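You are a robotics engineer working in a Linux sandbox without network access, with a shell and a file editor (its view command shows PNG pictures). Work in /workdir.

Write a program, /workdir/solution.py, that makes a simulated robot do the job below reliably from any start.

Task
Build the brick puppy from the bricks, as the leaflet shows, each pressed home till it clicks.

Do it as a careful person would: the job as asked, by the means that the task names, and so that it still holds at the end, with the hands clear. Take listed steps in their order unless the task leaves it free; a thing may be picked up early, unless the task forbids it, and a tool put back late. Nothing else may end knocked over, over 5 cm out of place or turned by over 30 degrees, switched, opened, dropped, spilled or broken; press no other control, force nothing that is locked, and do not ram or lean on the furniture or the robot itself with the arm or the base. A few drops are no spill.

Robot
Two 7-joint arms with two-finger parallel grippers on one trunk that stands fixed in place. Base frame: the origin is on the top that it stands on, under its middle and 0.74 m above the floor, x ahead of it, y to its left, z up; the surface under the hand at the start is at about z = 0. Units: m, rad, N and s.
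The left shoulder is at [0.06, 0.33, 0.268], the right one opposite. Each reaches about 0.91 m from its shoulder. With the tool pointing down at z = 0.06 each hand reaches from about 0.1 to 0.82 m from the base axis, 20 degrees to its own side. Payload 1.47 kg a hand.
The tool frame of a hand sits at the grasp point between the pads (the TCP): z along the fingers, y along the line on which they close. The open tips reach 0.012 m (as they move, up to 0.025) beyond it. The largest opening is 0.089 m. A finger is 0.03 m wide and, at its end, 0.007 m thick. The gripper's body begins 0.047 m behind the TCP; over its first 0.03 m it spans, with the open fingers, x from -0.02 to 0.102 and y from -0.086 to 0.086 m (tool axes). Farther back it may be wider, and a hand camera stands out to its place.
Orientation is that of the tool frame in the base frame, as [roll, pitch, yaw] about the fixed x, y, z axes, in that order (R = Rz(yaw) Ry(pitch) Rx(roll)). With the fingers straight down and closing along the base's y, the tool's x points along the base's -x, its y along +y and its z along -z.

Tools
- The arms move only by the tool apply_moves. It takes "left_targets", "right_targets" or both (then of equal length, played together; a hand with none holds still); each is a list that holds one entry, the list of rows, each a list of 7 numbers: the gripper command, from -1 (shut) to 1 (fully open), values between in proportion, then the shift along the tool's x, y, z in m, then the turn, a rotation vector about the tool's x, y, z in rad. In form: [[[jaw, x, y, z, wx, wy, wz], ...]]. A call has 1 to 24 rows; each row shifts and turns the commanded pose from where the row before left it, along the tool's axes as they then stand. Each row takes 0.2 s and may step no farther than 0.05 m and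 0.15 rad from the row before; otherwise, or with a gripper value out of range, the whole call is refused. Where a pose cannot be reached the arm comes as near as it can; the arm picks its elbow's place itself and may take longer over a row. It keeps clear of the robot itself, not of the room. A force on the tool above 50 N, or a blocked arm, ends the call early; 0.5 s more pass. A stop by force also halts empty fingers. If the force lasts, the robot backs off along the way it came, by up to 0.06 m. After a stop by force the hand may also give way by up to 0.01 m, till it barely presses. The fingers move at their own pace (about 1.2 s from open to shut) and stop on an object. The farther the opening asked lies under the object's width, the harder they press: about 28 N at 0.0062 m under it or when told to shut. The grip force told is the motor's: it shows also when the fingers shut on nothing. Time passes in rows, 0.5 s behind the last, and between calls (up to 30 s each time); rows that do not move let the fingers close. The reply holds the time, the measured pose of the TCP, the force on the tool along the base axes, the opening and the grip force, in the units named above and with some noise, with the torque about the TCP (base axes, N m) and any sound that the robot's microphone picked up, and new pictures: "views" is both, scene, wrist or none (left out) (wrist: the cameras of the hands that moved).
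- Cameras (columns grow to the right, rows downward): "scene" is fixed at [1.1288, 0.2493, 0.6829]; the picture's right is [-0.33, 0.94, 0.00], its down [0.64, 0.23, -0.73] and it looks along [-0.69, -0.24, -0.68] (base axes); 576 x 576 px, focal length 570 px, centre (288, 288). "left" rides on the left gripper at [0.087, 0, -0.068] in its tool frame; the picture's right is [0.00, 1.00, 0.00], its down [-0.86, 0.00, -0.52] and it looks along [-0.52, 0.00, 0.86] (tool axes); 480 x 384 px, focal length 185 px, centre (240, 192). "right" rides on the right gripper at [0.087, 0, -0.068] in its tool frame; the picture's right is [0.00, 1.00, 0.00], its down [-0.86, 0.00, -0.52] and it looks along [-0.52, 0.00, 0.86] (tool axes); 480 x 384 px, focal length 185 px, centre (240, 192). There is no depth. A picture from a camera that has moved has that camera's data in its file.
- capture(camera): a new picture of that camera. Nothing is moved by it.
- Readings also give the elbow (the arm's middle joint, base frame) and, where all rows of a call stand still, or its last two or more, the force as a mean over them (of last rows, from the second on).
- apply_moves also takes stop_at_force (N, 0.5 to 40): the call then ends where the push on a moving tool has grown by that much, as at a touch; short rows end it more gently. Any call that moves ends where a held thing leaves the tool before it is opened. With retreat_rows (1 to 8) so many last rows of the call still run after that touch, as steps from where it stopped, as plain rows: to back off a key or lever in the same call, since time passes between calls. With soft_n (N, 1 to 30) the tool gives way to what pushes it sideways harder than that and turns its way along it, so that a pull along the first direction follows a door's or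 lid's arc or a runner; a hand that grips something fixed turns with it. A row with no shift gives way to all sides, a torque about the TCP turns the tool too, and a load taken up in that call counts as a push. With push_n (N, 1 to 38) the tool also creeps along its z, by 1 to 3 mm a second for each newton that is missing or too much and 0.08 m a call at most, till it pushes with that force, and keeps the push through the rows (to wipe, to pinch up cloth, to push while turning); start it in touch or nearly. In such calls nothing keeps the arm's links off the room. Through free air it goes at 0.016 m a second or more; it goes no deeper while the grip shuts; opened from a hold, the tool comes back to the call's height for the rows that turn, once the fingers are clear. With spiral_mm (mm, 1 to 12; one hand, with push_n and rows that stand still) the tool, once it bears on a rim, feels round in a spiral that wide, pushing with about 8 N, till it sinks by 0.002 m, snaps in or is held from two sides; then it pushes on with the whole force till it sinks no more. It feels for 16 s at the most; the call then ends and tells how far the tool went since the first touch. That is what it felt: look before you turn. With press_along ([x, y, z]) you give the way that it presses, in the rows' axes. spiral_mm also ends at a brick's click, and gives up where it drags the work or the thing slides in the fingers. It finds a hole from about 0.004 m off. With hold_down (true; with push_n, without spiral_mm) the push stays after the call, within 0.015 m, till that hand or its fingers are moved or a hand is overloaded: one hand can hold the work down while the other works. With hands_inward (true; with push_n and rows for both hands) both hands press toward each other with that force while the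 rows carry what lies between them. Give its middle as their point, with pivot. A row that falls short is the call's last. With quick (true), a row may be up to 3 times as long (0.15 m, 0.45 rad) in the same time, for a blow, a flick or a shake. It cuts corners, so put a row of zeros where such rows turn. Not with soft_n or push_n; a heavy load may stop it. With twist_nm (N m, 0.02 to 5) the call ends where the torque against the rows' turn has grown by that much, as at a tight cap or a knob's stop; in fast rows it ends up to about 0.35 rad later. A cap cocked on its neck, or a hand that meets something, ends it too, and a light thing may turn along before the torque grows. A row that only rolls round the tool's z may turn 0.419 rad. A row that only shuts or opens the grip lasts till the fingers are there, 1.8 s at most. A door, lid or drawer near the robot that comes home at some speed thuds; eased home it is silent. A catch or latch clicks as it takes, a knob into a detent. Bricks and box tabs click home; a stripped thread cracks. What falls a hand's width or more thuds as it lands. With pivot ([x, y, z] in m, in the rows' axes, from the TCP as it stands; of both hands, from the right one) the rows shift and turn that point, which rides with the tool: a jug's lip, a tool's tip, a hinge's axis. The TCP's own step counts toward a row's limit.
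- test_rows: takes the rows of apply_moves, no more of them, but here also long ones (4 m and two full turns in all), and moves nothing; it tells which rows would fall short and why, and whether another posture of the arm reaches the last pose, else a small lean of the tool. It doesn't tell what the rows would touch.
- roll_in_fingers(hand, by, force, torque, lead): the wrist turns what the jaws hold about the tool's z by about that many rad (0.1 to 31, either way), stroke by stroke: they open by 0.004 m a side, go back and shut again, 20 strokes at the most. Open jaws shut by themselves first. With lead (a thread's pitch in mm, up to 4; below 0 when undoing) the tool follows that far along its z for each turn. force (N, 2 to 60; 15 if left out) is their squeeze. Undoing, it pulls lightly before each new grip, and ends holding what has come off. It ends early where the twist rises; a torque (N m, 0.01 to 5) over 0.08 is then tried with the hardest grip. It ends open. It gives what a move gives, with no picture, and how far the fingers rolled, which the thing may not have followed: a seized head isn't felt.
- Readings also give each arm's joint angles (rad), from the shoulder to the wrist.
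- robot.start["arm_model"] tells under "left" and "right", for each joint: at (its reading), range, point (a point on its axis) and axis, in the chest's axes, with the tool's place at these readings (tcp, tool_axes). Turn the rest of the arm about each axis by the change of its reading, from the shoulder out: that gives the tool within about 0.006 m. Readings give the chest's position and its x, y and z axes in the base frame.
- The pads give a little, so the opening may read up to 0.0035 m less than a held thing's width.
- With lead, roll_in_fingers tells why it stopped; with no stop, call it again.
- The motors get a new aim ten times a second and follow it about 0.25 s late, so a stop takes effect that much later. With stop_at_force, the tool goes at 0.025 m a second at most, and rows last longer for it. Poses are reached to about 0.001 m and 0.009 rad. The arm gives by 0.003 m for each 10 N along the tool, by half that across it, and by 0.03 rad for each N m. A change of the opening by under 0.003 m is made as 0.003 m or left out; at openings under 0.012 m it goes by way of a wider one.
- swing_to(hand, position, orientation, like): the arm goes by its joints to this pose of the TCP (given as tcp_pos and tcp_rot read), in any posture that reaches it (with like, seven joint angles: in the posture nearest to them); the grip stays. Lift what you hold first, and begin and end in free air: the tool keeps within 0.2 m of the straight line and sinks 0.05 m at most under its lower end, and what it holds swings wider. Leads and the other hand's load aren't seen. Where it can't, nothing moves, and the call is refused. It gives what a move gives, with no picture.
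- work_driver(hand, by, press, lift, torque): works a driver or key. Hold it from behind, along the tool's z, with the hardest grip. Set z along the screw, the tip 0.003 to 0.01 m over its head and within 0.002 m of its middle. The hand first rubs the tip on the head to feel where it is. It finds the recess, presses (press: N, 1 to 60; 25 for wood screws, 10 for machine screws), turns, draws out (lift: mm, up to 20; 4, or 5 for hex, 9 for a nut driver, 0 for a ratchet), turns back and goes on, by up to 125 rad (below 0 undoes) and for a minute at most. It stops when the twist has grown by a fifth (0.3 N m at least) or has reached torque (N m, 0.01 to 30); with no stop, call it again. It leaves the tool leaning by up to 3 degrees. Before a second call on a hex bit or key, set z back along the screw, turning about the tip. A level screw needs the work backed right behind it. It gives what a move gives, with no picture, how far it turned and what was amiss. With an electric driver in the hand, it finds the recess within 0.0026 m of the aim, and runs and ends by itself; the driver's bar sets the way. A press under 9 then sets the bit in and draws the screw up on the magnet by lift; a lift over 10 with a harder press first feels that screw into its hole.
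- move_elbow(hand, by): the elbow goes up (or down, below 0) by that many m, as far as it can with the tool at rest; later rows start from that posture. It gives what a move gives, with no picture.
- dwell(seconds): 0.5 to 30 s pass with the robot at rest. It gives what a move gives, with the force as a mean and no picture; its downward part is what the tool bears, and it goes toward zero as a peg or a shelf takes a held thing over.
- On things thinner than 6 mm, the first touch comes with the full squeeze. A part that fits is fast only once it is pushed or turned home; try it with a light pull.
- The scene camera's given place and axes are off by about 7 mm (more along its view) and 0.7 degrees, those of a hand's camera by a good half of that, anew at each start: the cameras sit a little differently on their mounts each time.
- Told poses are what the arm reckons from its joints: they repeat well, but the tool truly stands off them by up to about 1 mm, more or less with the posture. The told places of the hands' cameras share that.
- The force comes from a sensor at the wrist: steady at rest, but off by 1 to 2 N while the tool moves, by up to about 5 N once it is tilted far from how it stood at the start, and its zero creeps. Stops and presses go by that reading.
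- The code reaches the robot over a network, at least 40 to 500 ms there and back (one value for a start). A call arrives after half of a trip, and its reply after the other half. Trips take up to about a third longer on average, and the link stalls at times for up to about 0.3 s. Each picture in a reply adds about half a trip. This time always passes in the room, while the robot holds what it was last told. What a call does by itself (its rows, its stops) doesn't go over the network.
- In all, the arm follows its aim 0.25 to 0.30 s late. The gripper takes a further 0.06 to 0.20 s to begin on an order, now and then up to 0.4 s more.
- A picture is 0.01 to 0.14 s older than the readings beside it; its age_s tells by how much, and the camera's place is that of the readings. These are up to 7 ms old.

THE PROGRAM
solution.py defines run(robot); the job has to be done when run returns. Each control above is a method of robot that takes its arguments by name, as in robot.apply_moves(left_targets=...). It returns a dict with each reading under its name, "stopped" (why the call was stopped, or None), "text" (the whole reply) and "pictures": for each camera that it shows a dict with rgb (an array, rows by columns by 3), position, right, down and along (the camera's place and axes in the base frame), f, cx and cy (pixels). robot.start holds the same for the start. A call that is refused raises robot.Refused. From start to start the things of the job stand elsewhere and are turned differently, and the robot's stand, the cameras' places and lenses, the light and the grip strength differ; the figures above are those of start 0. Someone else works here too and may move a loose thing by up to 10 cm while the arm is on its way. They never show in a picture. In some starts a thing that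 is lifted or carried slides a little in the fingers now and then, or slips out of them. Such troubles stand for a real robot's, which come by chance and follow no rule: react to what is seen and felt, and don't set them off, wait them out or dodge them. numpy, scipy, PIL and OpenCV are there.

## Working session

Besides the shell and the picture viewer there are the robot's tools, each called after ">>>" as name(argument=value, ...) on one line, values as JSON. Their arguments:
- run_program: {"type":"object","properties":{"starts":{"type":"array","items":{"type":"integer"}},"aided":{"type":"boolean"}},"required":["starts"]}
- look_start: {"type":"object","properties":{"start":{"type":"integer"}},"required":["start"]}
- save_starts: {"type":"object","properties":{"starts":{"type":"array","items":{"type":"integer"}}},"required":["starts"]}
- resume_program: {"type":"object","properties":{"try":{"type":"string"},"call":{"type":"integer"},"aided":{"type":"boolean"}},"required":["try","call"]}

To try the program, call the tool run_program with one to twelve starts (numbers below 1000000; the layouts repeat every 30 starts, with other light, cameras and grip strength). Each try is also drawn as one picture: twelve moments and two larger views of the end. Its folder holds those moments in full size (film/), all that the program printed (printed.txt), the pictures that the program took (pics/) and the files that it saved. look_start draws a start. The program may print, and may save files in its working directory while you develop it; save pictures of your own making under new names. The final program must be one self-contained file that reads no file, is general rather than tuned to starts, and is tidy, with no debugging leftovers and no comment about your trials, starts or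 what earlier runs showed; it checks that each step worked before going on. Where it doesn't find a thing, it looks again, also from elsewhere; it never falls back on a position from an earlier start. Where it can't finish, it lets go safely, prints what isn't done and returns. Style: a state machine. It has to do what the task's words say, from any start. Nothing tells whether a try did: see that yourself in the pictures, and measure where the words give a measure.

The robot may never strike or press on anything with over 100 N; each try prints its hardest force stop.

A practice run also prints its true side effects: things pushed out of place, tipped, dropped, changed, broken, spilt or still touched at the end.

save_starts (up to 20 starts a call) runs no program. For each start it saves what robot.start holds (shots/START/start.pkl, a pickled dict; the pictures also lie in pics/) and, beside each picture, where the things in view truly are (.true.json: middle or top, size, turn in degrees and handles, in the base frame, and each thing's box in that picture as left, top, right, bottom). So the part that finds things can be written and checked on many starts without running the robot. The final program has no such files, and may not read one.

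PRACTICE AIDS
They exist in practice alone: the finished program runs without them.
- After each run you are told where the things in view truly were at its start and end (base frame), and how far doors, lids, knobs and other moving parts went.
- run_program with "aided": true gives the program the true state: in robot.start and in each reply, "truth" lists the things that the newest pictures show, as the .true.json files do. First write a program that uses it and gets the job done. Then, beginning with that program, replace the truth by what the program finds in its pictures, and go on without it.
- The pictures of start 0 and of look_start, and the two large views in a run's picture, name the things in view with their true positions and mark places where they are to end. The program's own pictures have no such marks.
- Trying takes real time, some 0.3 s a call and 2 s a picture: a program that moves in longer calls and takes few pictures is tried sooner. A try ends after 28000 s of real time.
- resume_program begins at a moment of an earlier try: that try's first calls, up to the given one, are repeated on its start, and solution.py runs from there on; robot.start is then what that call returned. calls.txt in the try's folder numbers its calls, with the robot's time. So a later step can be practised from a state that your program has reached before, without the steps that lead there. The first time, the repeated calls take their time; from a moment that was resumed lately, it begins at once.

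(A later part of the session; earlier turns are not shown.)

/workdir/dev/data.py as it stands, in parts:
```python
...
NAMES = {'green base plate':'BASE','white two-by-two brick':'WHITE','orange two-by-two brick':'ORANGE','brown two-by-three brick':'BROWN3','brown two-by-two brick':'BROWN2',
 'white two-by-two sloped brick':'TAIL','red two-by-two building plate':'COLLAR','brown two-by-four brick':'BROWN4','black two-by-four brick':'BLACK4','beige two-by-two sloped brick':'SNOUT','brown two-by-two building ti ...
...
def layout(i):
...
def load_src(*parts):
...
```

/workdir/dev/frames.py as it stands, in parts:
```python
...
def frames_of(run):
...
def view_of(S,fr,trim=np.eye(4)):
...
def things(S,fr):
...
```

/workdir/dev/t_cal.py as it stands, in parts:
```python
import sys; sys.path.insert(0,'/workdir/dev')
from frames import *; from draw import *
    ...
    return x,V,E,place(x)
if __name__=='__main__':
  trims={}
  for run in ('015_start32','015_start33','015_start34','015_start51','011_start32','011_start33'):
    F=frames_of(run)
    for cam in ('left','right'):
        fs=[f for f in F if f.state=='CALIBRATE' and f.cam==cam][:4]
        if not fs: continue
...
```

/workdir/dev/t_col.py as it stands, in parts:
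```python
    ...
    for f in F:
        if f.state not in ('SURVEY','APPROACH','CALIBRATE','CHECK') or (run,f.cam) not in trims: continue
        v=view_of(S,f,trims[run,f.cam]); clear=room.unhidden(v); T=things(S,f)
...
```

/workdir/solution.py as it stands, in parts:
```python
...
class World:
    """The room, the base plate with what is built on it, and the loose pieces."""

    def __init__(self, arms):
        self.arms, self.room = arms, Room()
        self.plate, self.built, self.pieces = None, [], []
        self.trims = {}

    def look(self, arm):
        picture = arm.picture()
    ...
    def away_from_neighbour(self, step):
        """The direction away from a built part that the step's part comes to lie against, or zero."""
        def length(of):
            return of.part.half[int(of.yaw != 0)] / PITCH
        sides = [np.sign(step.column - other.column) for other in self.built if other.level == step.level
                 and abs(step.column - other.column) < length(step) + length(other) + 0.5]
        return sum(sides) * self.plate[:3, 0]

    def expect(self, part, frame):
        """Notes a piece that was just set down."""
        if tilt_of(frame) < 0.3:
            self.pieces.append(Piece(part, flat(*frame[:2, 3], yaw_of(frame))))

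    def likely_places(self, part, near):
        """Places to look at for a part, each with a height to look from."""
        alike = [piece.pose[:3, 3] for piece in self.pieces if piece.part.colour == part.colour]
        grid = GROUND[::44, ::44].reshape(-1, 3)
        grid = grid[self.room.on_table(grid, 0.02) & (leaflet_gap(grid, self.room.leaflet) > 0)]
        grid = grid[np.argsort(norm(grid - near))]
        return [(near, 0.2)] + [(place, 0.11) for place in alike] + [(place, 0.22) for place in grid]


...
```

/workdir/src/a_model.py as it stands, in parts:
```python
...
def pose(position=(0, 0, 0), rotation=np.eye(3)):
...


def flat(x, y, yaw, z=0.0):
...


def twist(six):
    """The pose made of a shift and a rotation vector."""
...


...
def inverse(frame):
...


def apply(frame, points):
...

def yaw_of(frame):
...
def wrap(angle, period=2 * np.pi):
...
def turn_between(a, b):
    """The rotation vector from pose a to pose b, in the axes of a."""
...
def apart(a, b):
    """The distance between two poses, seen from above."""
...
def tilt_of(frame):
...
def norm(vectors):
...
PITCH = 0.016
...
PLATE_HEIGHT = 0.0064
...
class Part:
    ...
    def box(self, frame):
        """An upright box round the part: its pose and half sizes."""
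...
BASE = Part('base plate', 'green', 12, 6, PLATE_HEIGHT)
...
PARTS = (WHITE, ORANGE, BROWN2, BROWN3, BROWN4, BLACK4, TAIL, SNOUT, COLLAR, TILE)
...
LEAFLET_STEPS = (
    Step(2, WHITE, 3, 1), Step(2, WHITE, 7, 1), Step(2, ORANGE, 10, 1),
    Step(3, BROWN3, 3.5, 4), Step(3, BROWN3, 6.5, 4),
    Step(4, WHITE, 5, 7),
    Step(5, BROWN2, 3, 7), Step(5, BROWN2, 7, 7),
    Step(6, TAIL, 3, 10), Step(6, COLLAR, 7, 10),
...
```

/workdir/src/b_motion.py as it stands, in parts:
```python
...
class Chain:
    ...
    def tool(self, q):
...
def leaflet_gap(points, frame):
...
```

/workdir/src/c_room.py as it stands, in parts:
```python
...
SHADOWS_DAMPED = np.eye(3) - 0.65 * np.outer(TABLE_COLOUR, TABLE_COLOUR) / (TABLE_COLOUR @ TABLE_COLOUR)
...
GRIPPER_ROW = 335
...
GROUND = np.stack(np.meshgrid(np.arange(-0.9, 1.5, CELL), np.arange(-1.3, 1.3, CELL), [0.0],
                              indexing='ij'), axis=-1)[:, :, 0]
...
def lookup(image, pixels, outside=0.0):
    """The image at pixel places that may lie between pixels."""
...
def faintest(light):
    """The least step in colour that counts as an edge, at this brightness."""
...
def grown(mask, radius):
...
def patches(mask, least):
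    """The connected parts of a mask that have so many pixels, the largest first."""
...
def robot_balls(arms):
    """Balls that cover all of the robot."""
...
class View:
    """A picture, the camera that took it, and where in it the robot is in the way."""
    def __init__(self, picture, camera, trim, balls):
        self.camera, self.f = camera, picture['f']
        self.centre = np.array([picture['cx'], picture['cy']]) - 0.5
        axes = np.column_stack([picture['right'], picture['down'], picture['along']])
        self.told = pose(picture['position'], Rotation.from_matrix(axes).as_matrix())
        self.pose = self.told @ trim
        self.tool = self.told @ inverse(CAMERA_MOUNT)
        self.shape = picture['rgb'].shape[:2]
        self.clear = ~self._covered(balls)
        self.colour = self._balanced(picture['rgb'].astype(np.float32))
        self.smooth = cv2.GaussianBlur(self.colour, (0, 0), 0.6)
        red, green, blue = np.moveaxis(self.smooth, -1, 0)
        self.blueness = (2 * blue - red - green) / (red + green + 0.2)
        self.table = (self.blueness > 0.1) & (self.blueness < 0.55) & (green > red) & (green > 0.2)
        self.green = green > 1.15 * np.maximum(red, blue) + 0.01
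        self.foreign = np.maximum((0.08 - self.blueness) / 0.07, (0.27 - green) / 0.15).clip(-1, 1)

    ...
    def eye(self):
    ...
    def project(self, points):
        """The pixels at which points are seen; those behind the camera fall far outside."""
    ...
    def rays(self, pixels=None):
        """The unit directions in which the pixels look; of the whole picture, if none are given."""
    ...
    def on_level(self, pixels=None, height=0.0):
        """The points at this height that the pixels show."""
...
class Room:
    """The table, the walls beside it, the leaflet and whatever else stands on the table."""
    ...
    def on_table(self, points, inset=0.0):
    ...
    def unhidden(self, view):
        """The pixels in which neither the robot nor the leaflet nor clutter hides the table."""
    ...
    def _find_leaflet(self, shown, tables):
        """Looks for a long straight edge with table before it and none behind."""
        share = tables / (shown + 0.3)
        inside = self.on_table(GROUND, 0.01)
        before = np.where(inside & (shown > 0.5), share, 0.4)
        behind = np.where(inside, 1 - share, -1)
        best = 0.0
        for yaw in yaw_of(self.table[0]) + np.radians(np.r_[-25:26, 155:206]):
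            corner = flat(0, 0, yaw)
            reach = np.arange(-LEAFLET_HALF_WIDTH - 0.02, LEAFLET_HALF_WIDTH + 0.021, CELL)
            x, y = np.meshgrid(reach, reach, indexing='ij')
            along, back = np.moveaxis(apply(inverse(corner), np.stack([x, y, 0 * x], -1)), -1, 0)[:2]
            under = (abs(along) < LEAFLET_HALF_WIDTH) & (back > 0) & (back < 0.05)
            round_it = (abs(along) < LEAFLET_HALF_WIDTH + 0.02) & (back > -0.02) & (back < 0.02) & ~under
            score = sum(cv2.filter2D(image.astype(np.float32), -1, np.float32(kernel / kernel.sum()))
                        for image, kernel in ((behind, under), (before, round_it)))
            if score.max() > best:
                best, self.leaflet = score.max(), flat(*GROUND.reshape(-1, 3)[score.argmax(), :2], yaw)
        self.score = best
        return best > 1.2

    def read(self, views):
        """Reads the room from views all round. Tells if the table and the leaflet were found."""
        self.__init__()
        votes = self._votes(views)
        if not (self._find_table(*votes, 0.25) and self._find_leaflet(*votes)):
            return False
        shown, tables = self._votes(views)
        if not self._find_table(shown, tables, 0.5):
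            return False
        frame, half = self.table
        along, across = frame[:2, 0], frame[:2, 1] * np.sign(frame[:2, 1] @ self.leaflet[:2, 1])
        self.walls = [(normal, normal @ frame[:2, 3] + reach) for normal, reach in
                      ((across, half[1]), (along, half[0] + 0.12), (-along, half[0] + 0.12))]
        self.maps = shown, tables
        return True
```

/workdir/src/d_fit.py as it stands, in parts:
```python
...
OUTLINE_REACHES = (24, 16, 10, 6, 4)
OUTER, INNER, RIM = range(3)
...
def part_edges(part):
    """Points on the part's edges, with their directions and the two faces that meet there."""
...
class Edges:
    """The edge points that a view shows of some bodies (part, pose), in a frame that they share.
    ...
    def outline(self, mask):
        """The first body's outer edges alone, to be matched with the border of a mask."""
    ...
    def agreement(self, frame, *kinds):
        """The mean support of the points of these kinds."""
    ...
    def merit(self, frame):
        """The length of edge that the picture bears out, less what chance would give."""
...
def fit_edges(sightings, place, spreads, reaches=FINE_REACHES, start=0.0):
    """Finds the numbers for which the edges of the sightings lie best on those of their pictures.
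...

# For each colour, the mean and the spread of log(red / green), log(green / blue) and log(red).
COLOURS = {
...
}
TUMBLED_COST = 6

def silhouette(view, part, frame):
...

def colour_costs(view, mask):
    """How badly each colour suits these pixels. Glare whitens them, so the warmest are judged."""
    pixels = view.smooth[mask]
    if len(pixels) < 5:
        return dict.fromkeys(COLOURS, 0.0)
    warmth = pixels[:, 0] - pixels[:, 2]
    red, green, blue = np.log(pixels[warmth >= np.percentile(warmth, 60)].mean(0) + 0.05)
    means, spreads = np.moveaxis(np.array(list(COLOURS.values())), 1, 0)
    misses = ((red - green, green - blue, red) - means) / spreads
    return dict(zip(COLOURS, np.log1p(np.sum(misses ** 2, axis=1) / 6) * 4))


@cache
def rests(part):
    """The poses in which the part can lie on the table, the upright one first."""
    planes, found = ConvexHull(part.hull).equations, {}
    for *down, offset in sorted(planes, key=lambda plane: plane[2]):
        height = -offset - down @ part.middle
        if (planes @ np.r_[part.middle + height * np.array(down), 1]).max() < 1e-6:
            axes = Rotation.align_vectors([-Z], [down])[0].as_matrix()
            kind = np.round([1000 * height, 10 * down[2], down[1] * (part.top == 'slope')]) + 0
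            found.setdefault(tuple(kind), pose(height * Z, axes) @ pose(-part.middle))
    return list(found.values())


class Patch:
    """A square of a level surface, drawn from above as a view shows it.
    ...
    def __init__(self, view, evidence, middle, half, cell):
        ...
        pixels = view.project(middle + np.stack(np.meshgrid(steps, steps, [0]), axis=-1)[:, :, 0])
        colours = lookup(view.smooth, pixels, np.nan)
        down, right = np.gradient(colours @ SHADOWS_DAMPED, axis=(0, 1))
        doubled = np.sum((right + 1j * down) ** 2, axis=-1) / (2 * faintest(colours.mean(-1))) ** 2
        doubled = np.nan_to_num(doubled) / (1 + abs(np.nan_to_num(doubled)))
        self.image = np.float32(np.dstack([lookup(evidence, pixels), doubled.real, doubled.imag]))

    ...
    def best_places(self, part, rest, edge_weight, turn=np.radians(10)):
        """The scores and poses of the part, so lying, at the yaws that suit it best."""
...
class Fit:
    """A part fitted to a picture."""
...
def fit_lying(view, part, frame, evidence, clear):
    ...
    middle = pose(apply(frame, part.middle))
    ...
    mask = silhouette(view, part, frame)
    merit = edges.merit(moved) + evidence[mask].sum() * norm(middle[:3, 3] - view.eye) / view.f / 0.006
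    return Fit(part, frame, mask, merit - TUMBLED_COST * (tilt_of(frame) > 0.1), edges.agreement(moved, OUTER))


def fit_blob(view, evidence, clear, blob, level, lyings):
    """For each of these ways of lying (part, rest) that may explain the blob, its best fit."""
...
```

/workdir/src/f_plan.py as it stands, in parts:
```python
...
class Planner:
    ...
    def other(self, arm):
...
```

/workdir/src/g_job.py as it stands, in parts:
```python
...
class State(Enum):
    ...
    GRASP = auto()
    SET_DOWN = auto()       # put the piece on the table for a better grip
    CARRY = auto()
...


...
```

```bash
cd /workdir; python - <<'EOF'
p='/workdir/src/d_fit.py'; s=open(p).read()
a=s.index("# For each colour"); b=s.index("TUMBLED_COST")
s=s[:a]+'''# A colour is judged by log(red / green), log(green / blue) and log(red) of the warmest pixels and
# by log(red) of the darkest. Each has a mean and a spread. Glare draws the first three to GLARE.
COLOURS = {
    'white': ((0.06, 0.02, 0.33, -0.3), (0.04, 0.06, 0.2, 0.45)),
    'beige': ((0.15, 0.29, 0.33, -0.6), (0.04, 0.06, 0.2, 0.5)),
    'orange': ((0.75, 0.75, 0.3, -0.6), (0.14, 0.25, 0.2, 0.45)),
    'red': ((1.65, 0.08, 0.05, -0.55), (0.25, 0.07, 0.22, 0.45)),
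    'brown': ((0.52, 0.42, -0.7, -1.6), (0.12, 0.15, 0.27, 0.6)),
    'black': ((0.04, 0.06, -1.85, -2.4), (0.05, 0.06, 0.45, 0.45)),
}
GLARE = np.array([(0.08, -0.02, 0.2), (0.04, 0.04, 0.35)])
'''+s[b:]
a=s.index("def colour_costs"); b=s.index("@cache\ndef rests")
s=s[:a]+'''def colour_costs(view, mask):
    """How badly each colour suits the pixels inside the mask."""
    pixels = view.smooth[~grown(~mask, 1)]
    if len(pixels) < 5:
        return dict.fromkeys(COLOURS, 0.0)
    warmth = pixels[:, 0] - pixels[:, 2]
    red, green, blue = np.log(pixels[warmth >= np.percentile(warmth, 60)].mean(0) + 0.05)
    seen = red - green, green - blue, red, np.log(np.percentile(pixels[:, 0], 8) + 0.05)
    costs = []
    for glare in np.arange(0, 1, 0.15):
        colours = np.array(list(COLOURS.values()))
        colours[..., :3] += glare * (GLARE - colours[..., :3])
        misses = (seen - colours[:, 0]) / colours[:, 1]
        costs.append(4 * np.log1p(np.sum(misses ** 2, axis=1) / 6) + 2.5 * glare)
    return dict(zip(COLOURS, np.min(costs, axis=0)))


def share_seen(view, clear, part, frame):
    """The share of a part's edges that lie in the clear pixels of a view."""
    return lookup(clear, view.project(apply(frame, part_edges(part)[0]))).mean()


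'''+s[b:]
s=s.replace("""        colours = lookup(view.smooth, pixels, np.nan)
        down, right = np.gradient(colours @ SHADOWS_DAMPED, axis=(0, 1))
        doubled = np.sum((right + 1j * down) ** 2, axis=-1) / (2 * faintest(colours.mean(-1))) ** 2
        doubled = np.nan_to_num(doubled) / (1 + abs(np.nan_to_num(doubled)))
""","""        colours = lookup(view.smooth, pixels)
        down, right = np.gradient(colours @ SHADOWS_DAMPED, axis=(0, 1))
        doubled = np.sum((right + 1j * down) ** 2, axis=-1) / (2 * faintest(colours.mean(-1))) ** 2
        doubled *= (lookup(~grown(~view.clear, 2), pixels) > 0.99) / (1 + abs(doubled))
""").replace("/ view.f / 0.006","/ view.f / 0.01")
open(p,'w').write(s)
p='/workdir/src/c_room.py'; s=open(p).read()
s=s.replace("np.maximum((0.08 - self.blueness) / 0.07, (0.27 - green) / 0.15).clip(-1, 1)","np.maximum(np.interp(self.blueness, (0, 0.06, 0.2), (1, 0, -1)),\n                                  np.interp(green, (0.12, 0.42), (1, -1))).astype(np.float32)")
s=s.replace("        self.score = best\n","").replace("        self.maps = shown, tables\n","")
open(p,'w').write(s)
EOF
cat > src/e_world.py <<'EOF'


# ----------------------------------------------------------------------------------------------
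# What is known of the parts on the table
# ----------------------------------------------------------------------------------------------

NEAR = 0.3                  # from a camera, up to which its pictures tell a part's pose well
COLOUR_WEIGHT = 4
# Spreads of shifts and turns: of the plate from look to look, of a camera on its mount, and of a
# part (in the tool's axes) as it is gripped, as it is held, and once it has slid in the fingers.
PLATE_SPREADS = np.array([0.003, 0.003, 0.0004, 0.0025, 0.0025, 0.03])
MOUNT_SPREADS = np.array([0.005, 0.005, 0.005, 0.008, 0.008, 0.008])
GRIPPED_SPREADS = np.array([0.002, 0.002, 0.0003, 0.005, 0.005, 0.03])
HELD_SPREADS = np.array([0.001, 0.001, 0.0001, 0.002, 0.003, 0.02])
SLID_SPREADS = np.array([0.003, 0.001, 0.003, 0.002, 0.1, 0.02])


@dataclass(eq=False)
class Piece:
    """A loose part, with the view that gave its pose."""
    part: Part
    pose: np.ndarray
    view: View = None
    doubt: float = np.inf                           # grows with the distance of that view
    scores: dict = field(default_factory=dict)      # for each kind of part that it may be


class World:
    """The room, the base plate with what is built on it, and the loose pieces."""

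    def __init__(self, arms):
        self.arms, self.room = arms, Room()
        self.plate, self.plate_doubt, self.built, self.pieces = None, np.inf, [], []
        self.trims = {}

    def look(self, arm):
        picture = arm.picture()
        return View(picture, arm.hand, self.trims.get(arm.hand, np.eye(4)), robot_balls(self.arms))

    def survey(self, views):
        if not self.room.read(views):
            return False
        for view in views:
            self.scan(view)
        return True

    # The plate and what is built on it

    def structure(self):
        """The bodies (part, pose) of the plate and the built parts, in the plate's frame."""
        return [(BASE, np.eye(4))] + [(step.part, step.place) for step in self.built]

    def placed_structure(self):
        return [] if self.plate is None else [(part, self.plate @ place) for part, place in self.structure()]

    def structure_height(self):
        return max(place[2, 3] + part.full_height for part, place in self.structure())

    def structure_boxes(self):
        return [part.box(frame) for part, frame in self.placed_structure()]

    def away_from_neighbour(self, step):
        """The direction away from a built part that the step's part comes to lie against, or zero."""
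        def length(of):
            return of.part.half[int(of.yaw != 0)] / PITCH
        sides = [np.sign(step.column - other.column) for other in self.built if other.level == step.level
                 and abs(step.column - other.column) < length(step) + length(other) + 0.5]
        return sum(sides) * self.plate[:3, 0]

    def _doubt(self, view, frame):
        return norm(frame[:3, 3] - view.eye) + NEAR * (view.camera not in self.trims)

    def _table_top(self, view):
        """The pixels that show the table, or what lies on it, steeply enough to be judged."""
        return (self.room.unhidden(view) & self.room.on_table(view.on_level(), 0.008)
                & (view.rays()[..., 2] < -0.35))

    def _fit_plate(self, view, clear, guess, hiders, rough):
        """Gives the plate's fitted pose and the merit of its edges, or None if it is not there."""
        edges = Edges(view, guess, self.structure(), clear, hiders)
        spreads = PLATE_SPREADS + MOUNT_SPREADS * (view.camera not in self.trims)
        numbers = 0.0
        if rough:
            numbers = fit_edges([edges.outline(view.green)], lambda x: [guess @ twist(x)], spreads, (8, 6, 4))
        frame = guess @ twist(fit_edges([edges], lambda x: [guess @ twist(x)], spreads, start=numbers))
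        covered = silhouette(view, BASE, frame)
        wrong = np.sum(clear & ~grown(~covered, 3) & (view.blueness > 0.2) & (view.smooth[..., 1] > 0.5))
        wrong += np.sum(clear & ~grown(covered, 3) & view.green)
        sharp = edges.agreement(frame, OUTER) > 0.25 and (
            edges.agreement(frame, RIM) > 0.15 or norm(frame[:3, 3] - view.eye) > NEAR)
        return (frame, edges.merit(frame)) if sharp and wrong < 0.02 * np.sum(clear & covered) else None

    def _search_plate(self, view, clear, hiders):
        """Fits the plate to whatever green the view shows."""
        ground = view.on_level(np.argwhere(clear & view.green)[:, ::-1], PLATE_HEIGHT)
        if np.sum(norm(ground - view.eye) ** 2) / view.f ** 2 < 0.002:
            return None
        patch = Patch(view, clear * (1.0 * view.green - view.table), np.median(ground, axis=0) * [1, 1, 0], 0.2, 0.003)
        guesses = [frame for _, place in patch.best_places(BASE, np.eye(4), 1.0, np.radians(3))[:1]
                   for frame in BASE.alike(place)]
        if guesses and not self.built:
            guesses = [min(guesses, key=lambda guess: norm(turn_between(guess, self.plate))
                           if self.plate is not None else 0)]
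        fits = [self._fit_plate(view, clear, guess, hiders, True) for guess in guesses]
        return max(filter(None, fits), key=lambda fit: fit[1], default=None)

    def find_plate(self, view, hiders=()):
        """Follows the plate, or finds it anew. Gives its pose as this view has it, or None."""
        clear = self._table_top(view)
        share = 0 if self.plate is None else share_seen(view, clear, BASE, self.plate)
        fit = share > 0.2 and self._fit_plate(view, clear, self.plate, hiders, False)
        fit = fit or self._search_plate(view, clear, hiders)
        if not fit:
            if share > 0.5 and view.table[clear & silhouette(view, BASE, self.plate)].mean() > 0.3:
                self.plate, self.plate_doubt = None, np.inf
            return None
        doubt = self._doubt(view, fit[0]) / min(1.0, 2 * share_seen(view, clear, BASE, fit[0]) + 0.01)
        if doubt < max(NEAR, self.plate_doubt) or (apart(fit[0], self.plate) > 0.05 * doubt and doubt < 1):
            self.plate, self.plate_doubt = flat(*fit[0][:2, 3], yaw_of(fit[0])), doubt
        return fit[0]

    def calibrate(self, hand, views):
        """Finds how the camera sits on its mount, from views of the plate from several sides."""
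        if len(views) < 2:
            return False
        clears = [self._table_top(view) for view in views]
        sightings = [Edges(view, self.plate, self.structure(), clear) for view, clear in zip(views, clears)]

        def place(x):
            return [view.told @ inverse(view.told @ twist(x[:6])) @ self.plate @ flat(*x[6:9] + own)
                    for view, own in zip(views, x[9:].reshape(-1, 3))]

        spreads = np.r_[MOUNT_SPREADS, 0.01, 0.01, 0.05, np.tile((0.0004, 0.0004, 0.002), len(views))]
        outlines = [edges.outline(edges.view.green) for edges in sightings]
        numbers = fit_edges(sightings, place, spreads, start=fit_edges(outlines, place, spreads, OUTLINE_REACHES))
        if min(edges.agreement(frame, RIM) for edges, frame in zip(sightings, place(numbers))) < 0.15:
            self.find_plate(views[-1])
            return False
        self.trims[hand] = twist(numbers[:6])
        self.plate, self.plate_doubt = self.plate @ flat(*numbers[6:9]), NEAR
        return True

    # Loose pieces

    def scan(self, view):
        """Notes what the view shows of the plate and the loose pieces."""
        self.find_plate(view)
        clear = self._table_top(view)
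        for part, frame in self.placed_structure():
            clear &= ~grown(silhouette(view, part, frame), 2)
        evidence = view.foreign * (clear & ~grown(view.green, 1))
        pixel_areas = (norm(view.on_level() - view.eye) / view.f) ** 2
        wanted = list(dict.fromkeys(step.part for step in LEAFLET_STEPS[len(self.built):]))
        blobs = patches(cv2.morphologyEx(np.uint8(evidence > 0), cv2.MORPH_OPEN, np.ones((2, 2))), 15)
        seen = []
        while blobs and wanted:
            blob = blobs.pop(0)
            if pixel_areas[blob].sum() < 0.0003:
                continue
            lyings = [(part, rests(part)[0]) for part in wanted]
            if norm(view.on_level(np.argwhere(blob).mean(0)[::-1]) - view.eye) < NEAR:
                lyings += [(wanted[0], rest) for rest in rests(wanted[0])[1:]]
            fits = sorted(fit_blob(view, evidence, clear, blob, 0.0, lyings), key=lambda fit: -fit.merit)
            if fits and fits[0].merit > 0 and fits[0].outer > 0.25 and np.sum(fits[0].mask & blob) > 10:
                seen.append(self._note(view, clear, fits, seen))
                evidence = evidence * ~grown(fits[0].mask, 1)
                blobs = patches(blob & ~grown(fits[0].mask, 2), 15) + blobs
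        self.pieces = [piece for piece in self.pieces if piece in seen
                       or self._doubt(view, piece.pose) > max(1.2 * piece.doubt, 1.3 * NEAR)
                       or share_seen(view, clear, piece.part, piece.pose) < 0.8]

    def _note(self, view, clear, fits, seen):
        """Adds these fits of one blob, the best first, to what is known of its piece."""
        best = fits[0]
        middle = pose(apply(best.part and best.pose, best.part.middle))
        share = share_seen(view, clear, best.part, best.pose)
        doubt = self._doubt(view, middle) / max(share, 0.01) ** 2
        piece = min((piece for piece in self.pieces if piece not in seen),
                    key=lambda piece: apart(piece.pose, middle), default=None)
        if piece is None or apart(piece.pose, middle) > 0.028:
            if share < 0.6:
                return None
            piece = Piece(best.part, best.pose)
            self.pieces.append(piece)
        colours = colour_costs(view, best.mask & clear)
        by_part = {fit.part: fit for fit in reversed(fits)}
        scores = {part: fit.merit - COLOUR_WEIGHT * colours[part.colour] for part, fit in by_part.items()}
        most = max(scores.values())
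        for part in PARTS:
            score = max(scores.get(part, -np.inf) - most, -40) * min(1.0, NEAR / doubt) ** 2
            piece.scores[part] = 0.8 * piece.scores.get(part, 0.0) + score
        if doubt < max(NEAR, piece.doubt) or (share > 0.8 and apart(piece.pose, best.pose) > 0.04 * doubt):
            piece.part = max(by_part, key=piece.scores.get)
            piece.pose, piece.view, piece.doubt = by_part[piece.part].pose, view, doubt
        return piece

    def expect(self, part, frame):
        """Notes a piece that was just set down."""
        scores = {kind: -20.0 * (kind is not part) for kind in PARTS}
        self.pieces.append(Piece(part, frame, doubt=NEAR, scores=scores))

    def likely_places(self, part, near):
        """Places to look at for a part, each with a height to look from."""
        alike = sorted((piece for piece in self.pieces if piece.scores.get(part, -99) > -40),
                       key=lambda piece: -piece.scores[part])
        grid = GROUND[::44, ::44].reshape(-1, 3)
        grid = grid[self.room.on_table(grid, 0.02) & (leaflet_gap(grid, self.room.leaflet) > 0)]
        grid = grid[np.argsort(norm(grid - near))]
        return [(near, 0.16)] + [(piece.pose[:3, 3], 0.11) for piece in alike] + [(place, 0.18) for place in grid]

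    # The part in the fingers

    def _fit_in_hand(self, view, part, frame, spreads, starts=((0,) * 6,)):
        """Fits the part from each start. Gives the best fit, and its shift and turn in the tool's axes."""
        middle = pose(apply(frame, part.middle), view.tool[:3, :3])
        clear = np.arange(view.shape[0])[:, None] < np.full(view.shape, GRIPPER_ROW)
        hiders = [body for body in self.placed_structure() if body[1][2, 3] + body[0].height > frame[2, 3] + 0.005]
        edges = Edges(view, middle, [(part, inverse(middle) @ frame)], clear, hiders)
        numbers = max((fit_edges([edges], lambda x: [middle @ twist(x)], spreads, start=start) for start in starts),
                      key=lambda x: edges.merit(middle @ twist(x)) - np.sum((x / spreads) ** 2) / 2)
        moved = middle @ twist(numbers)
        frame = moved @ inverse(middle) @ frame
        mask = silhouette(view, part, frame)
        for body in hiders:
            mask &= ~silhouette(view, *body)
        return Fit(part, frame, mask, edges.merit(moved), edges.agreement(moved, OUTER)), numbers

    def gripped(self, view, part, frame):
        """The pose in the tool frame of a part that is gripped but still lies there, or None."""
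        starts = np.outer(np.arange(-0.006, 0.007, 0.003), np.eye(6)[0])
        fit = self._fit_in_hand(view, part, frame, GRIPPED_SPREADS, starts)[0]
        colours = colour_costs(view, fit.mask)
        self.last = fit.outer, fit.merit, colours[part.colour] - min(colours.values())
        if fit.outer < 0.3 or colours[part.colour] > min(colours.values()) + 5:
            return None
        return inverse(view.tool) @ fit.pose

    def held(self, view, part, grip):
        """The pose in the tool frame of a part that was so held before, or None."""
        fit, numbers = self._fit_in_hand(view, part, view.tool @ grip, HELD_SPREADS)
        starts = [(x, 0, z, 0, pitch, 0) for x, z in ((0, 0), (0, 0.004), (0, 0.008), (-0.003, 0), (-0.006, 0))
                  for pitch in (0, 0.2, -0.2)]
        slid = self._fit_in_hand(view, part, view.tool @ grip, SLID_SPREADS, starts)[0]
        self.last = fit.outer, fit.merit, slid.merit - fit.merit, numbers[0] * 1000
        if abs(numbers[0]) > 0.001 or slid.merit > 1.15 * fit.merit + 10:
            fit = slid
        return inverse(view.tool) @ fit.pose if fit.outer > 0.2 else None

    def confirm(self, view, step):
        """Counts the step as built if the view shows its part in its place."""
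        plate = self.plate is not None and self.find_plate(view, [(step.part, self.plate @ step.place)])
        if plate is None or plate is False:
            return False
        fit, numbers = self._fit_in_hand(view, step.part, plate @ step.place, HELD_SPREADS)
        colours = colour_costs(view, fit.mask)
        self.last = fit.outer, fit.merit, colours[step.part.colour] - min(colours.values()), norm(numbers[:2]) * 1000
        if fit.outer < 0.2 or norm(numbers[:2]) > 0.0015 or colours[step.part.colour] > min(colours.values()) + 5:
            return False
        self.built.append(step)
        return True
EOF
cat > dev/replay.py <<'EOF'
"""Runs the perception over the pictures of a recorded (aided) try."""
import sys; sys.path.insert(0,'/workdir/dev')
from frames import *; from draw import *
import time
S=load_src('a','b','c','d','e')
def score(W,f,known):
    "compare the world's pieces with the last known truth"
    txt=[]; used=set()
    for p in W.pieces:
        near=[k for k,(q,fr) in enumerate(known) if S.apart(fr,p.pose)<.025]
        if not near: txt.append('FALSE %s at %s d%.2f'%(p.part.name,p.pose[:2,3].round(2),p.doubt)); continue
        q,fr=known[near[0]]; used.add(near[0])
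        if q is not p.part: txt.append('%s->%s d%.2f'%(q.name,p.part.name,p.doubt))
        elif S.tilt_of(p.pose)>.1: txt.append('%s TUMBLED d%.2f'%(q.name,p.doubt))
        elif abs(S.wrap(S.yaw_of(fr)-S.yaw_of(p.pose),q.period))>.25: txt.append('%s yaw d%.2f'%(q.name,p.doubt))
    return txt+['MISSING %s'%q.name for k,(q,fr) in enumerate(known) if k not in used]
def replay(run,verbose=True):
    F=frames_of(run); W=S.World(None); V=[]; grip=None; stats=dict(grip=[],held=[],conf=[],absent=[],plate=[]); before=[]
    known=[(getattr(S,NAMES[t['name']]),S.flat(*t['centre'][:2],np.radians(t['yaw']))) for t in layout(int(run.split('start')[1])) if t['name'] in NAMES and 'base' not in t['name']]
    for i,f in enumerate(F):
        if f.state=='START': continue
        v=view_of(S,f,W.trims.get(f.cam,np.eye(4))); T=things(S,f); name=os.path.basename(f.file); nxt=F[i+1].state if i+1<len(F) else None
        step=S.LEAFLET_STEPS[f.n]; t0=time.time()
        known=[(q,fr) for q,fr in known if any(S.apart(fr,g)<.01 and g[2,3]<.004 for p,g,t in T) or S.share_seen(v,v.clear,q,fr)<.5]
        known=[(q,fr) for q,fr in known if not any(S.apart(fr,g)<.02 for p,g,t in T)]+[(p,g) for p,g,t in T if p is not S.BASE and g[2,3]<.004]
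        PT=[g for p,g,t in T if p is S.BASE]
        if f.state in ('SURVEY','CALIBRATE'):
            V.append(v)
            if nxt!=f.state:
                ok=W.survey(V) if f.state=='SURVEY' else W.calibrate(f.cam,V); V=[]
                print(name,f.state,ok,'%.1fs'%(time.time()-t0),None if W.plate is None or not PT else (W.plate[:2,3]-PT[0][:2,3])*1e3,score(W,f,known) if f.state=='SURVEY' else '')
        elif f.state in ('APPROACH','RECOVER','SET_DOWN','SEARCH'):
            W.scan(v); now=score(W,f,known)
            if now!=before and verbose: print(name,f.state,f.n,now)
            before=now
            if nxt=='GRASP' and not any(p.view is v and p.part is step.part for p in W.pieces): print(name,'   TARGET NOT SEEN',step.part.name)
        elif f.state=='GRASP':
            piece=min([p for p in W.pieces if p.part is step.part],key=lambda p:S.apart(p.pose,v.tool),default=None)
            if piece is None: print(name,'no piece'); grip=None; continue
            grip=W.gripped(v,step.part,piece.pose); stats['grip'].append(W.last); W.pieces.remove(piece)
            if grip is None: print(name,'   GRIP REJECTED',W.last)
        elif f.state in ('CARRY','ALIGN','PRESS') and grip is not None and not (run=='015_start32' and f.n==13):
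            if f.n==0 and f.state=='CARRY': pass
            g=W.held(v,step.part,grip); stats['held'].append(W.last)
            if g is None or abs(W.last[3])>1 or W.last[2]>.15*W.last[1]+10: print(name,'   HELD',np.round(W.last,2),g is not None and ((g-grip)[:3,3]*1e3).round(1))
            P=W.find_plate(v,[(step.part,v.tool@grip)])
            if P is None: print(name,'   PLATE NOT SEEN')
            elif PT: stats['plate'].append(S.apart(P,PT[0])*1e3)
        elif f.state=='CHECK':
            if f.n==0:
                g=[g for p,g,t in T if p is step.part and g[2,3]>.004][0]; W.plate=min(S.BASE.alike(W.plate),key=lambda P:S.apart(P@step.place,g))
            W.last=None; ok=W.confirm(v,step)
            if W.last: stats['conf'].append(W.last)
            if not ok: print(name,'   NOT CONFIRMED',step.part.name,W.last); W.built.append(step)
            if f.n<13:
                W.last=None
                if W.confirm(v,S.LEAFLET_STEPS[f.n+1]): print(name,'   ABSENT CONFIRMED',np.round(W.last,2)); W.built.pop()
                if W.last: stats['absent'].append(W.last)
    for k,a in stats.items():
        if a: print('  ',k,np.percentile(a,[0,50,100],axis=0).T.round(2).tolist())
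if __name__=='__main__':
    for run in sys.argv[1:]: print('==',run); t=time.time(); replay(run); print('%.0fs'%(time.time()-t))
EOF
export OMP_NUM_THREADS=1; (timeout 550 python dev/replay.py 015_start32 015_start33 > /tmp/r1.txt 2>&1 &  timeout 550 python dev/replay.py 015_start34 015_start51 > /tmp/r2.txt 2>&1; wait); cat /tmp/r1.txt /tmp/r2.txt | cut -c1-330
```

```text
== 015_start32
022_right.png SURVEY True 36.7s [-0.2382 -4.4757] ['FALSE white slope at [1.1  0.32] d1.24']
032_right.png CALIBRATE True 0.6s [-0.7989 -0.0438] 
036_right.png APPROACH 0 ['FALSE white slope at [1.1  0.32] d1.24']
135_left.png CALIBRATE True 0.8s [-0.4034  0.2349] 
175_left.png    ABSENT CONFIRMED [  0.25 -50.39   0.     0.36]
181_right.png APPROACH 3 ['FALSE white slope at [1.1  0.32] d1.24', 'MISSING orange 2x2 brick']
218_right.png    ABSENT CONFIRMED [  0.36 -35.16   0.     0.16]
225_left.png APPROACH 4 ['FALSE white slope at [1.1  0.32] d1.24']
238_left.png SET_DOWN 4 ['FALSE brown 2x3 brick at [0.15 0.26] d0.38', 'FALSE white slope at [1.1  0.32] d1.24']
366_left.png APPROACH 6 ['FALSE brown 2x3 brick at [0.15 0.26] d0.38', 'FALSE white slope at [1.1  0.32] d1.24', 'MISSING white 2x2 brick']
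388_left.png    ABSENT CONFIRMED [ 0.33 19.19  0.    0.98]
390_left.png APPROACH 7 ['FALSE brown 2x3 brick at [0.15 0.26] d0.38', 'FALSE white slope at [1.1  0.32] d1.24']
399_left.png    HELD [ 0.38 68.97 45.31  0.85] [0.3 0.3 1.6]
403_left.png    HELD [ 0.27 55.4  43.63  0.8 ] [0.2 0.2 1.6]
534_left.png    ABSENT CONFIRMED [ 0.33 -6.7   0.96  0.12]
577_left.png    ABSENT CONFIRMED [ 0.38 -7.41  0.32  0.61]
   grip [[0.47, 0.6, 0.72], [40.12, 131.6, 177.19], [0.0, 0.0, 1.88]]
   held [[0.27, 0.58, 0.79], [51.4, 153.91, 211.17], [-2.56, 4.47, 45.31], [-0.32, 0.03, 0.85]]
   conf [[0.62, 0.81, 0.92], [56.62, 158.99, 230.41], [0.0, 0.0, 0.17], [0.05, 0.16, 0.43]]
   absent [[0.06, 0.27, 0.64], [-74.17, -20.87, 105.28], [0.0, 1.39, 14.86], [0.1, 0.43, 1.17]]
   plate [0.16, 0.66, 2.79]
93s
== 015_start33
024_right.png SURVEY True 29.4s [ 1.8401 -2.2576] ['FALSE white slope at [0.7 0.5] d1.01', 'FALSE white slope at [0.69 0.56] d1.03', 'FALSE beige slope at [0.64 0.49] d0.97', 'FALSE beige slope at [0.64 0.53] d0.98', 'white 2x2 brick->white slope d0.81', 'FALSE brown tile at [0.68 0.46] d1.30', 'FALSE white slope at [0.7  0.58] 
037_left.png CALIBRATE True 0.6s [-0.3378  1.0824] 
041_left.png APPROACH 0 ['FALSE white slope at [0.7 0.5] d1.01', 'FALSE white slope at [0.69 0.56] d1.03', 'FALSE beige slope at [0.64 0.49] d0.97', 'FALSE beige slope at [0.64 0.53] d0.98', 'white 2x2 brick->white slope d0.81', 'FALSE brown tile at [0.68 0.46] d1.30', 'FALSE white slope at [0.7  0.58] d1.40']
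225_left.png    ABSENT CONFIRMED [  0.22 -69.86   0.63   0.32]
227_left.png APPROACH 3 ['FALSE white slope at [0.7 0.5] d1.01', 'FALSE white slope at [0.69 0.56] d1.03', 'FALSE beige slope at [0.64 0.49] d0.97', 'FALSE beige slope at [0.64 0.53] d0.98', 'white 2x2 brick->white slope d0.81', 'FALSE brown tile at [0.68 0.46] d1.30', 'FALSE white slope at [0.7  0.58] d1.40', 'MISSING orange 2x
266_left.png    ABSENT CONFIRMED [  0.38 -29.84   1.48   0.29]
269_left.png APPROACH 4 ['FALSE white slope at [0.7 0.5] d1.01', 'FALSE white slope at [0.69 0.56] d1.03', 'FALSE beige slope at [0.64 0.49] d0.97', 'FALSE beige slope at [0.64 0.53] d0.98', 'white 2x2 brick->white slope d0.81', 'FALSE brown tile at [0.68 0.46] d1.30', 'FALSE white slope at [0.7  0.58] d1.40']
297_left.png APPROACH 5 ['FALSE white slope at [0.7 0.5] d1.01', 'FALSE white slope at [0.69 0.56] d1.03', 'FALSE beige slope at [0.64 0.49] d0.97', 'FALSE beige slope at [0.64 0.53] d0.98', 'FALSE brown tile at [0.68 0.46] d1.30', 'FALSE white slope at [0.7  0.58] d1.40']
417_left.png    ABSENT CONFIRMED [0.35 7.37 0.   0.98]
429_right.png CALIBRATE True 0.6s [ 0.6893 -0.4054] 
446_right.png SET_DOWN 7 ['FALSE white slope at [0.7 0.5] d1.01', 'FALSE white slope at [0.69 0.56] d1.03', 'FALSE beige slope at [0.64 0.49] d0.97', 'FALSE beige slope at [0.64 0.53] d0.98', 'FALSE brown 2x2 brick at [ 0.15 -0.43] d0.17', 'FALSE brown tile at [0.68 0.46] d1.30', 'FALSE white slope at [0.7  0.58] d1.40']
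532_left.png APPROACH 9 ['FALSE white slope at [0.7 0.5] d1.01', 'FALSE white slope at [0.69 0.56] d1.03', 'FALSE beige slope at [0.64 0.49] d0.97', 'FALSE beige slope at [0.64 0.53] d0.98', 'FALSE brown 2x2 brick at [ 0.15 -0.43] d0.17', 'FALSE brown tile at [0.68 0.46] d1.30', 'FALSE white slope at [0.7  0.58] d1.40', 'MISSING
595_left.png APPROACH 11 ['FALSE brown 2x4 brick at [0.2  0.29] d0.20', 'FALSE white slope at [0.7 0.5] d1.01', 'FALSE white slope at [0.69 0.56] d1.03', 'FALSE beige slope at [0.64 0.49] d0.97', 'FALSE beige slope at [0.64 0.53] d0.98', 'FALSE brown 2x2 brick at [ 0.15 -0.43] d0.17', 'FALSE brown tile at [0.68 0.46] d1.30', 'FA
610_left.png    HELD [  0.66 176.36  42.85  -0.27] [-0.9 -0.2  0.4]
615_left.png    HELD [  0.65 171.37  40.65  -0.28] [-0.9 -0.1  0.4]
621_left.png    HELD [  0.65 172.48  44.32  -0.27] [-0.9 -0.2  0.4]
626_left.png    HELD [  0.64 161.9   43.18  -0.25] [-0.9 -0.2  0.4]
647_right.png APPROACH 12 ['FALSE white slope at [0.7 0.5] d1.01', 'FALSE white slope at [0.69 0.56] d1.03', 'FALSE beige slope at [0.64 0.49] d0.97', 'FALSE beige slope at [0.64 0.53] d0.98', 'FALSE brown 2x2 brick at [ 0.15 -0.43] d0.17', 'FALSE brown tile at [0.68 0.46] d1.30', 'FALSE white slope at [0.7  0.58] d1.40']
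698_right.png    ABSENT CONFIRMED [  0.35 -12.07   2.04   0.17]
700_right.png APPROACH 13 ['FALSE white slope at [0.7 0.5] d1.01', 'FALSE white slope at [0.69 0.56] d1.03', 'FALSE beige slope at [0.64 0.49] d0.97', 'FALSE beige slope at [0.64 0.53] d0.98', 'FALSE beige slope at [0.14 0.15] d0.18', 'FALSE brown 2x2 brick at [ 0.15 -0.43] d0.17', 'FALSE brown tile at [0.68 0.46] d1.30', 'FALSE
   grip [[0.5, 0.61, 0.71], [77.03, 134.91, 194.98], [0.0, 0.0, 1.3]]
   held [[0.47, 0.64, 0.79], [45.16, 153.73, 214.01], [-3.68, 3.09, 44.32], [-0.28, 0.03, 0.29]]
   conf [[0.59, 0.78, 0.9], [58.36, 148.0, 224.36], [0.0, 0.0, 0.0], [0.05, 0.11, 0.3]]
   absent [[0.03, 0.22, 0.63], [-80.22, -25.73, 112.95], [0.0, 3.73, 14.24], [0.17, 0.36, 1.1]]
   plate [0.16, 0.62, 1.29]
89s
== 015_start34
023_right.png SURVEY True 43.3s [-6.3021  5.5419] ['white 2x2 brick->white slope d0.72', 'brown 2x2 brick->brown tile d0.73', 'FALSE white slope at [ 1.02 -0.35] d1.08', 'FALSE brown tile at [ 0.96 -0.39] d1.07', 'FALSE white slope at [ 0.99 -0.36] d1.07', 'FALSE white slope at [ 1.02 -0.41] d1.12', 'FALSE white slope at [ 1.07 
037_right.png CALIBRATE True 0.6s [ 0.0972 -0.6506] 
041_right.png APPROACH 0 ['white 2x2 brick->white slope d0.72', 'FALSE white slope at [ 1.02 -0.35] d1.08', 'FALSE brown tile at [ 0.96 -0.39] d1.07', 'FALSE white slope at [ 0.99 -0.36] d1.07', 'FALSE white slope at [ 1.02 -0.41] d1.12', 'FALSE white slope at [ 1.07 -0.4 ] d1.16', 'beige slope->black 2x4 brick d2.46']
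075_right.png APPROACH 1 ['FALSE white slope at [ 1.02 -0.35] d1.08', 'FALSE brown tile at [ 0.96 -0.39] d1.07', 'FALSE white slope at [ 0.99 -0.36] d1.07', 'FALSE white slope at [ 1.02 -0.41] d1.12', 'FALSE white slope at [ 1.07 -0.4 ] d1.16', 'beige slope->black 2x4 brick d2.46']
113_right.png APPROACH 2 ['FALSE white slope at [ 1.02 -0.35] d1.08', 'FALSE brown tile at [ 0.96 -0.39] d1.07', 'FALSE white slope at [ 0.99 -0.36] d1.07', 'FALSE white slope at [ 1.02 -0.41] d1.12', 'FALSE white slope at [ 1.07 -0.4 ] d1.16', 'beige slope->black 2x4 brick d2.46', 'MISSING white 2x2 brick']
164_right.png APPROACH 3 ['FALSE white slope at [ 1.02 -0.35] d1.08', 'FALSE brown tile at [ 0.96 -0.39] d1.07', 'FALSE white slope at [ 0.99 -0.36] d1.07', 'FALSE white slope at [ 1.02 -0.41] d1.12', 'FALSE white slope at [ 1.07 -0.4 ] d1.16', 'beige slope->black 2x4 brick d2.46', 'MISSING orange 2x2 brick']
229_right.png    HELD [  0.43 100.58  25.28   0.04] [-1.1 -0.   1.1]
273_left.png CALIBRATE True 0.9s [-0.5206 -0.0894] 
278_left.png APPROACH 5 ['FALSE white slope at [ 1.02 -0.35] d1.08', 'FALSE brown tile at [ 0.96 -0.39] d1.07', 'FALSE white slope at [ 0.99 -0.36] d1.07', 'FALSE white slope at [ 1.02 -0.41] d1.12', 'FALSE white slope at [ 1.07 -0.4 ] d1.16', 'beige slope->black 2x4 brick d2.46']
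293_left.png APPROACH 5 ['FALSE white slope at [ 1.02 -0.35] d1.08', 'FALSE brown tile at [ 0.96 -0.39] d1.07', 'FALSE white slope at [ 0.99 -0.36] d1.07', 'FALSE white slope at [ 1.02 -0.41] d1.12', 'FALSE white slope at [ 1.07 -0.4 ] d1.16']
328_left.png APPROACH 6 ['FALSE white slope at [ 1.02 -0.35] d1.08', 'FALSE brown tile at [ 0.96 -0.39] d1.07', 'FALSE white slope at [ 0.99 -0.36] d1.07', 'FALSE white slope at [ 1.02 -0.41] d1.12', 'FALSE white slope at [ 1.07 -0.4 ] d1.16', 'FALSE white slope at [-0.03  0.11] d1.17']
393_left.png APPROACH 7 ['FALSE white slope at [ 1.02 -0.35] d1.08', 'FALSE brown tile at [ 0.96 -0.39] d1.07', 'FALSE white slope at [ 0.99 -0.36] d1.07', 'FALSE white slope at [ 1.02 -0.41] d1.12', 'FALSE white slope at [ 1.07 -0.4 ] d1.16', 'FALSE white slope at [-0.03  0.11] d1.17', 'MISSING brown 2x2 brick']
459_right.png APPROACH 9 ['FALSE white slope at [ 1.02 -0.35] d1.08', 'FALSE brown tile at [ 0.96 -0.39] d1.07', 'FALSE white slope at [ 0.99 -0.36] d1.07', 'FALSE white slope at [ 1.02 -0.41] d1.12', 'FALSE white slope at [ 1.07 -0.4 ] d1.16', 'FALSE white slope at [-0.03  0.11] d1.17']
517_right.png APPROACH 11 ['FALSE white slope at [ 1.02 -0.35] d1.08', 'FALSE brown tile at [ 0.96 -0.39] d1.07', 'FALSE white 2x2 brick at [0.83 0.22] d0.17', 'FALSE white slope at [ 0.99 -0.36] d1.07', 'FALSE white slope at [ 1.02 -0.41] d1.12', 'FALSE white slope at [ 1.07 -0.4 ] d1.16', 'FALSE white slope at [-0.03  0.11] d1
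543_left.png APPROACH 12 ['FALSE white slope at [ 1.02 -0.35] d1.08', 'FALSE brown tile at [ 0.96 -0.39] d1.07', 'FALSE white 2x2 brick at [0.83 0.22] d0.17', 'FALSE white slope at [ 0.99 -0.36] d1.07', 'FALSE white slope at [ 1.02 -0.41] d1.12', 'FALSE white slope at [ 1.07 -0.4 ] d1.16', 'FALSE white slope at [-0.03  0.11] d1.
590_left.png    ABSENT CONFIRMED [ 0.38 -6.71  4.36  0.06]
   grip [[0.46, 0.57, 0.71], [67.95, 92.62, 164.28], [0.0, 0.0, 2.55]]
   held [[0.35, 0.58, 0.75], [61.52, 86.08, 146.12], [-0.67, 5.55, 25.28], [-0.18, 0.07, 0.36]]
   conf [[0.49, 0.65, 0.93], [50.97, 94.68, 157.03], [0.0, 0.0, 1.05], [0.1, 0.16, 0.49]]
   absent [[0.02, 0.16, 0.72], [-88.02, -39.82, 119.41], [0.0, 4.17, 13.42], [0.06, 0.2, 1.57]]
   plate [0.08, 0.53, 1.37]
98s
== 015_start51
022_right.png SURVEY True 36.2s [4.3326 2.8243] ['white 2x2 brick->white slope d0.72', 'FALSE brown tile at [1.08 0.34] d1.16', 'FALSE black 2x4 brick at [0.74 0.62] d1.59', 'FALSE black 2x4 brick at [0.7  0.51] d2.68', 'FALSE black 2x4 brick at [0.79 0.72] d2.30', 'FALSE white slope at [1.08 0.41] d1.19']
034_right.png CALIBRATE True 0.6s [-0.5787  0.6229] 
046_right.png RECOVER 0 ['white 2x2 brick->white slope d0.72', 'FALSE brown tile at [1.08 0.34] d1.16', 'FALSE black 2x4 brick at [0.74 0.62] d1.59', 'FALSE black 2x4 brick at [0.7  0.51] d2.68', 'FALSE black 2x4 brick at [0.79 0.72] d2.30', 'FALSE white slope at [1.08 0.41] d1.19']
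055_right.png RECOVER 0 ['brown 2x4 brick->brown 2x2 brick d0.55', 'white 2x2 brick->white slope d0.72', 'FALSE brown tile at [1.08 0.34] d1.16', 'FALSE black 2x4 brick at [0.74 0.62] d1.59', 'FALSE black 2x4 brick at [0.7  0.51] d2.68', 'FALSE black 2x4 brick at [0.79 0.72] d2.30', 'FALSE white slope at [1.08 0.41] d1.19']
184_left.png CALIBRATE True 0.7s [ 0.5073 -0.2636] 
210_left.png    ABSENT CONFIRMED [  0.2  -51.01   0.6    0.72]
264_right.png    ABSENT CONFIRMED [  0.41 -14.58   0.7    0.47]
303_left.png APPROACH 5 ['brown 2x4 brick->brown 2x2 brick d0.55', 'FALSE brown tile at [1.08 0.34] d1.16', 'FALSE black 2x4 brick at [0.74 0.62] d1.59', 'FALSE black 2x4 brick at [0.7  0.51] d2.68', 'FALSE black 2x4 brick at [0.79 0.72] d2.30', 'FALSE white slope at [1.08 0.41] d1.19']
332_left.png    ABSENT CONFIRMED [ 0.4  -4.51  0.    0.39]
368_right.png    ABSENT CONFIRMED [ 0.65 35.35  0.    0.95]
382_left.png RECOVER 7 ['brown 2x4 brick->brown 2x2 brick d0.55', 'FALSE brown tile at [1.08 0.34] d1.16', 'FALSE black 2x4 brick at [0.74 0.62] d1.59', 'FALSE black 2x4 brick at [0.7  0.51] d2.68', 'FALSE black 2x4 brick at [0.79 0.72] d2.30', 'FALSE white slope at [1.08 0.41] d1.19', 'FALSE black 2x4 brick at [ 0.12 -0.04] d0.
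386_left.png RECOVER 7 ['brown 2x4 brick->brown 2x2 brick d0.55', 'FALSE brown tile at [1.08 0.34] d1.16', 'FALSE black 2x4 brick at [0.74 0.62] d1.59', 'FALSE black 2x4 brick at [0.7  0.51] d2.68', 'FALSE black 2x4 brick at [0.79 0.72] d2.30', 'FALSE white slope at [1.08 0.41] d1.19', 'FALSE black 2x4 brick at [ 0.12 -0.04] d0.
436_right.png APPROACH 8 ['brown 2x4 brick->brown 2x2 brick d0.55', 'FALSE brown tile at [1.08 0.34] d1.16', 'FALSE brown 2x2 brick at [-0.01  0.14] d0.20', 'FALSE black 2x4 brick at [0.74 0.62] d1.59', 'FALSE black 2x4 brick at [0.7  0.51] d2.68', 'FALSE black 2x4 brick at [0.79 0.72] d2.30', 'FALSE white slope at [1.08 0.41] d
517_left.png APPROACH 10 ['FALSE brown tile at [1.08 0.34] d1.16', 'FALSE brown 2x2 brick at [-0.01  0.14] d0.20', 'FALSE black 2x4 brick at [0.74 0.62] d1.59', 'FALSE black 2x4 brick at [0.7  0.51] d2.68', 'FALSE black 2x4 brick at [0.79 0.72] d2.30', 'FALSE white slope at [1.08 0.41] d1.19', 'FALSE black 2x4 brick at [ 0.12 -0
544_left.png    ABSENT CONFIRMED [  0.21 -44.31   4.39   0.63]
548_left.png APPROACH 11 ['FALSE brown tile at [1.08 0.34] d1.16', 'FALSE brown 2x2 brick at [-0.01  0.14] d0.20', 'FALSE black 2x4 brick at [0.79 0.72] d2.30', 'FALSE white slope at [1.08 0.41] d1.19', 'FALSE black 2x4 brick at [ 0.12 -0.04] d0.85', 'FALSE black 2x4 brick at [ 0.12 -0.03] d0.97']
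585_left.png APPROACH 12 ['FALSE brown tile at [1.08 0.34] d1.16', 'FALSE brown 2x2 brick at [-0.01  0.14] d0.20', 'FALSE black 2x4 brick at [0.79 0.72] d2.30', 'FALSE white slope at [1.08 0.41] d1.19', 'FALSE black 2x4 brick at [ 0.12 -0.04] d0.85', 'FALSE black 2x4 brick at [ 0.12 -0.03] d0.97', 'MISSING black 2x4 brick']
617_left.png    ABSENT CONFIRMED [ 0.4  -3.89  2.23  0.21]
620_left.png APPROACH 13 ['FALSE brown tile at [1.08 0.34] d1.16', 'FALSE brown 2x2 brick at [-0.01  0.14] d0.20', 'FALSE black 2x4 brick at [0.79 0.72] d2.30', 'FALSE white slope at [1.08 0.41] d1.19', 'FALSE black 2x4 brick at [ 0.12 -0.04] d0.85', 'FALSE black 2x4 brick at [ 0.12 -0.03] d0.97', 'MISSING beige slope']
   grip [[0.47, 0.57, 0.84], [81.28, 115.13, 197.63], [0.0, 0.0, 3.01]]
   held [[0.43, 0.6, 0.71], [54.37, 118.24, 193.55], [-3.32, 5.9, 26.82], [-0.22, 0.02, 0.24]]
   conf [[0.4, 0.75, 0.9], [23.4, 115.99, 187.51], [0.0, 0.0, 0.76], [0.12, 0.31, 0.62]]
   absent [[0.07, 0.21, 0.65], [-58.86, -18.38, 121.32], [0.0, 3.72, 14.2], [0.12, 0.47, 0.95]]
   plate [0.13, 0.92, 1.35]
94s
```

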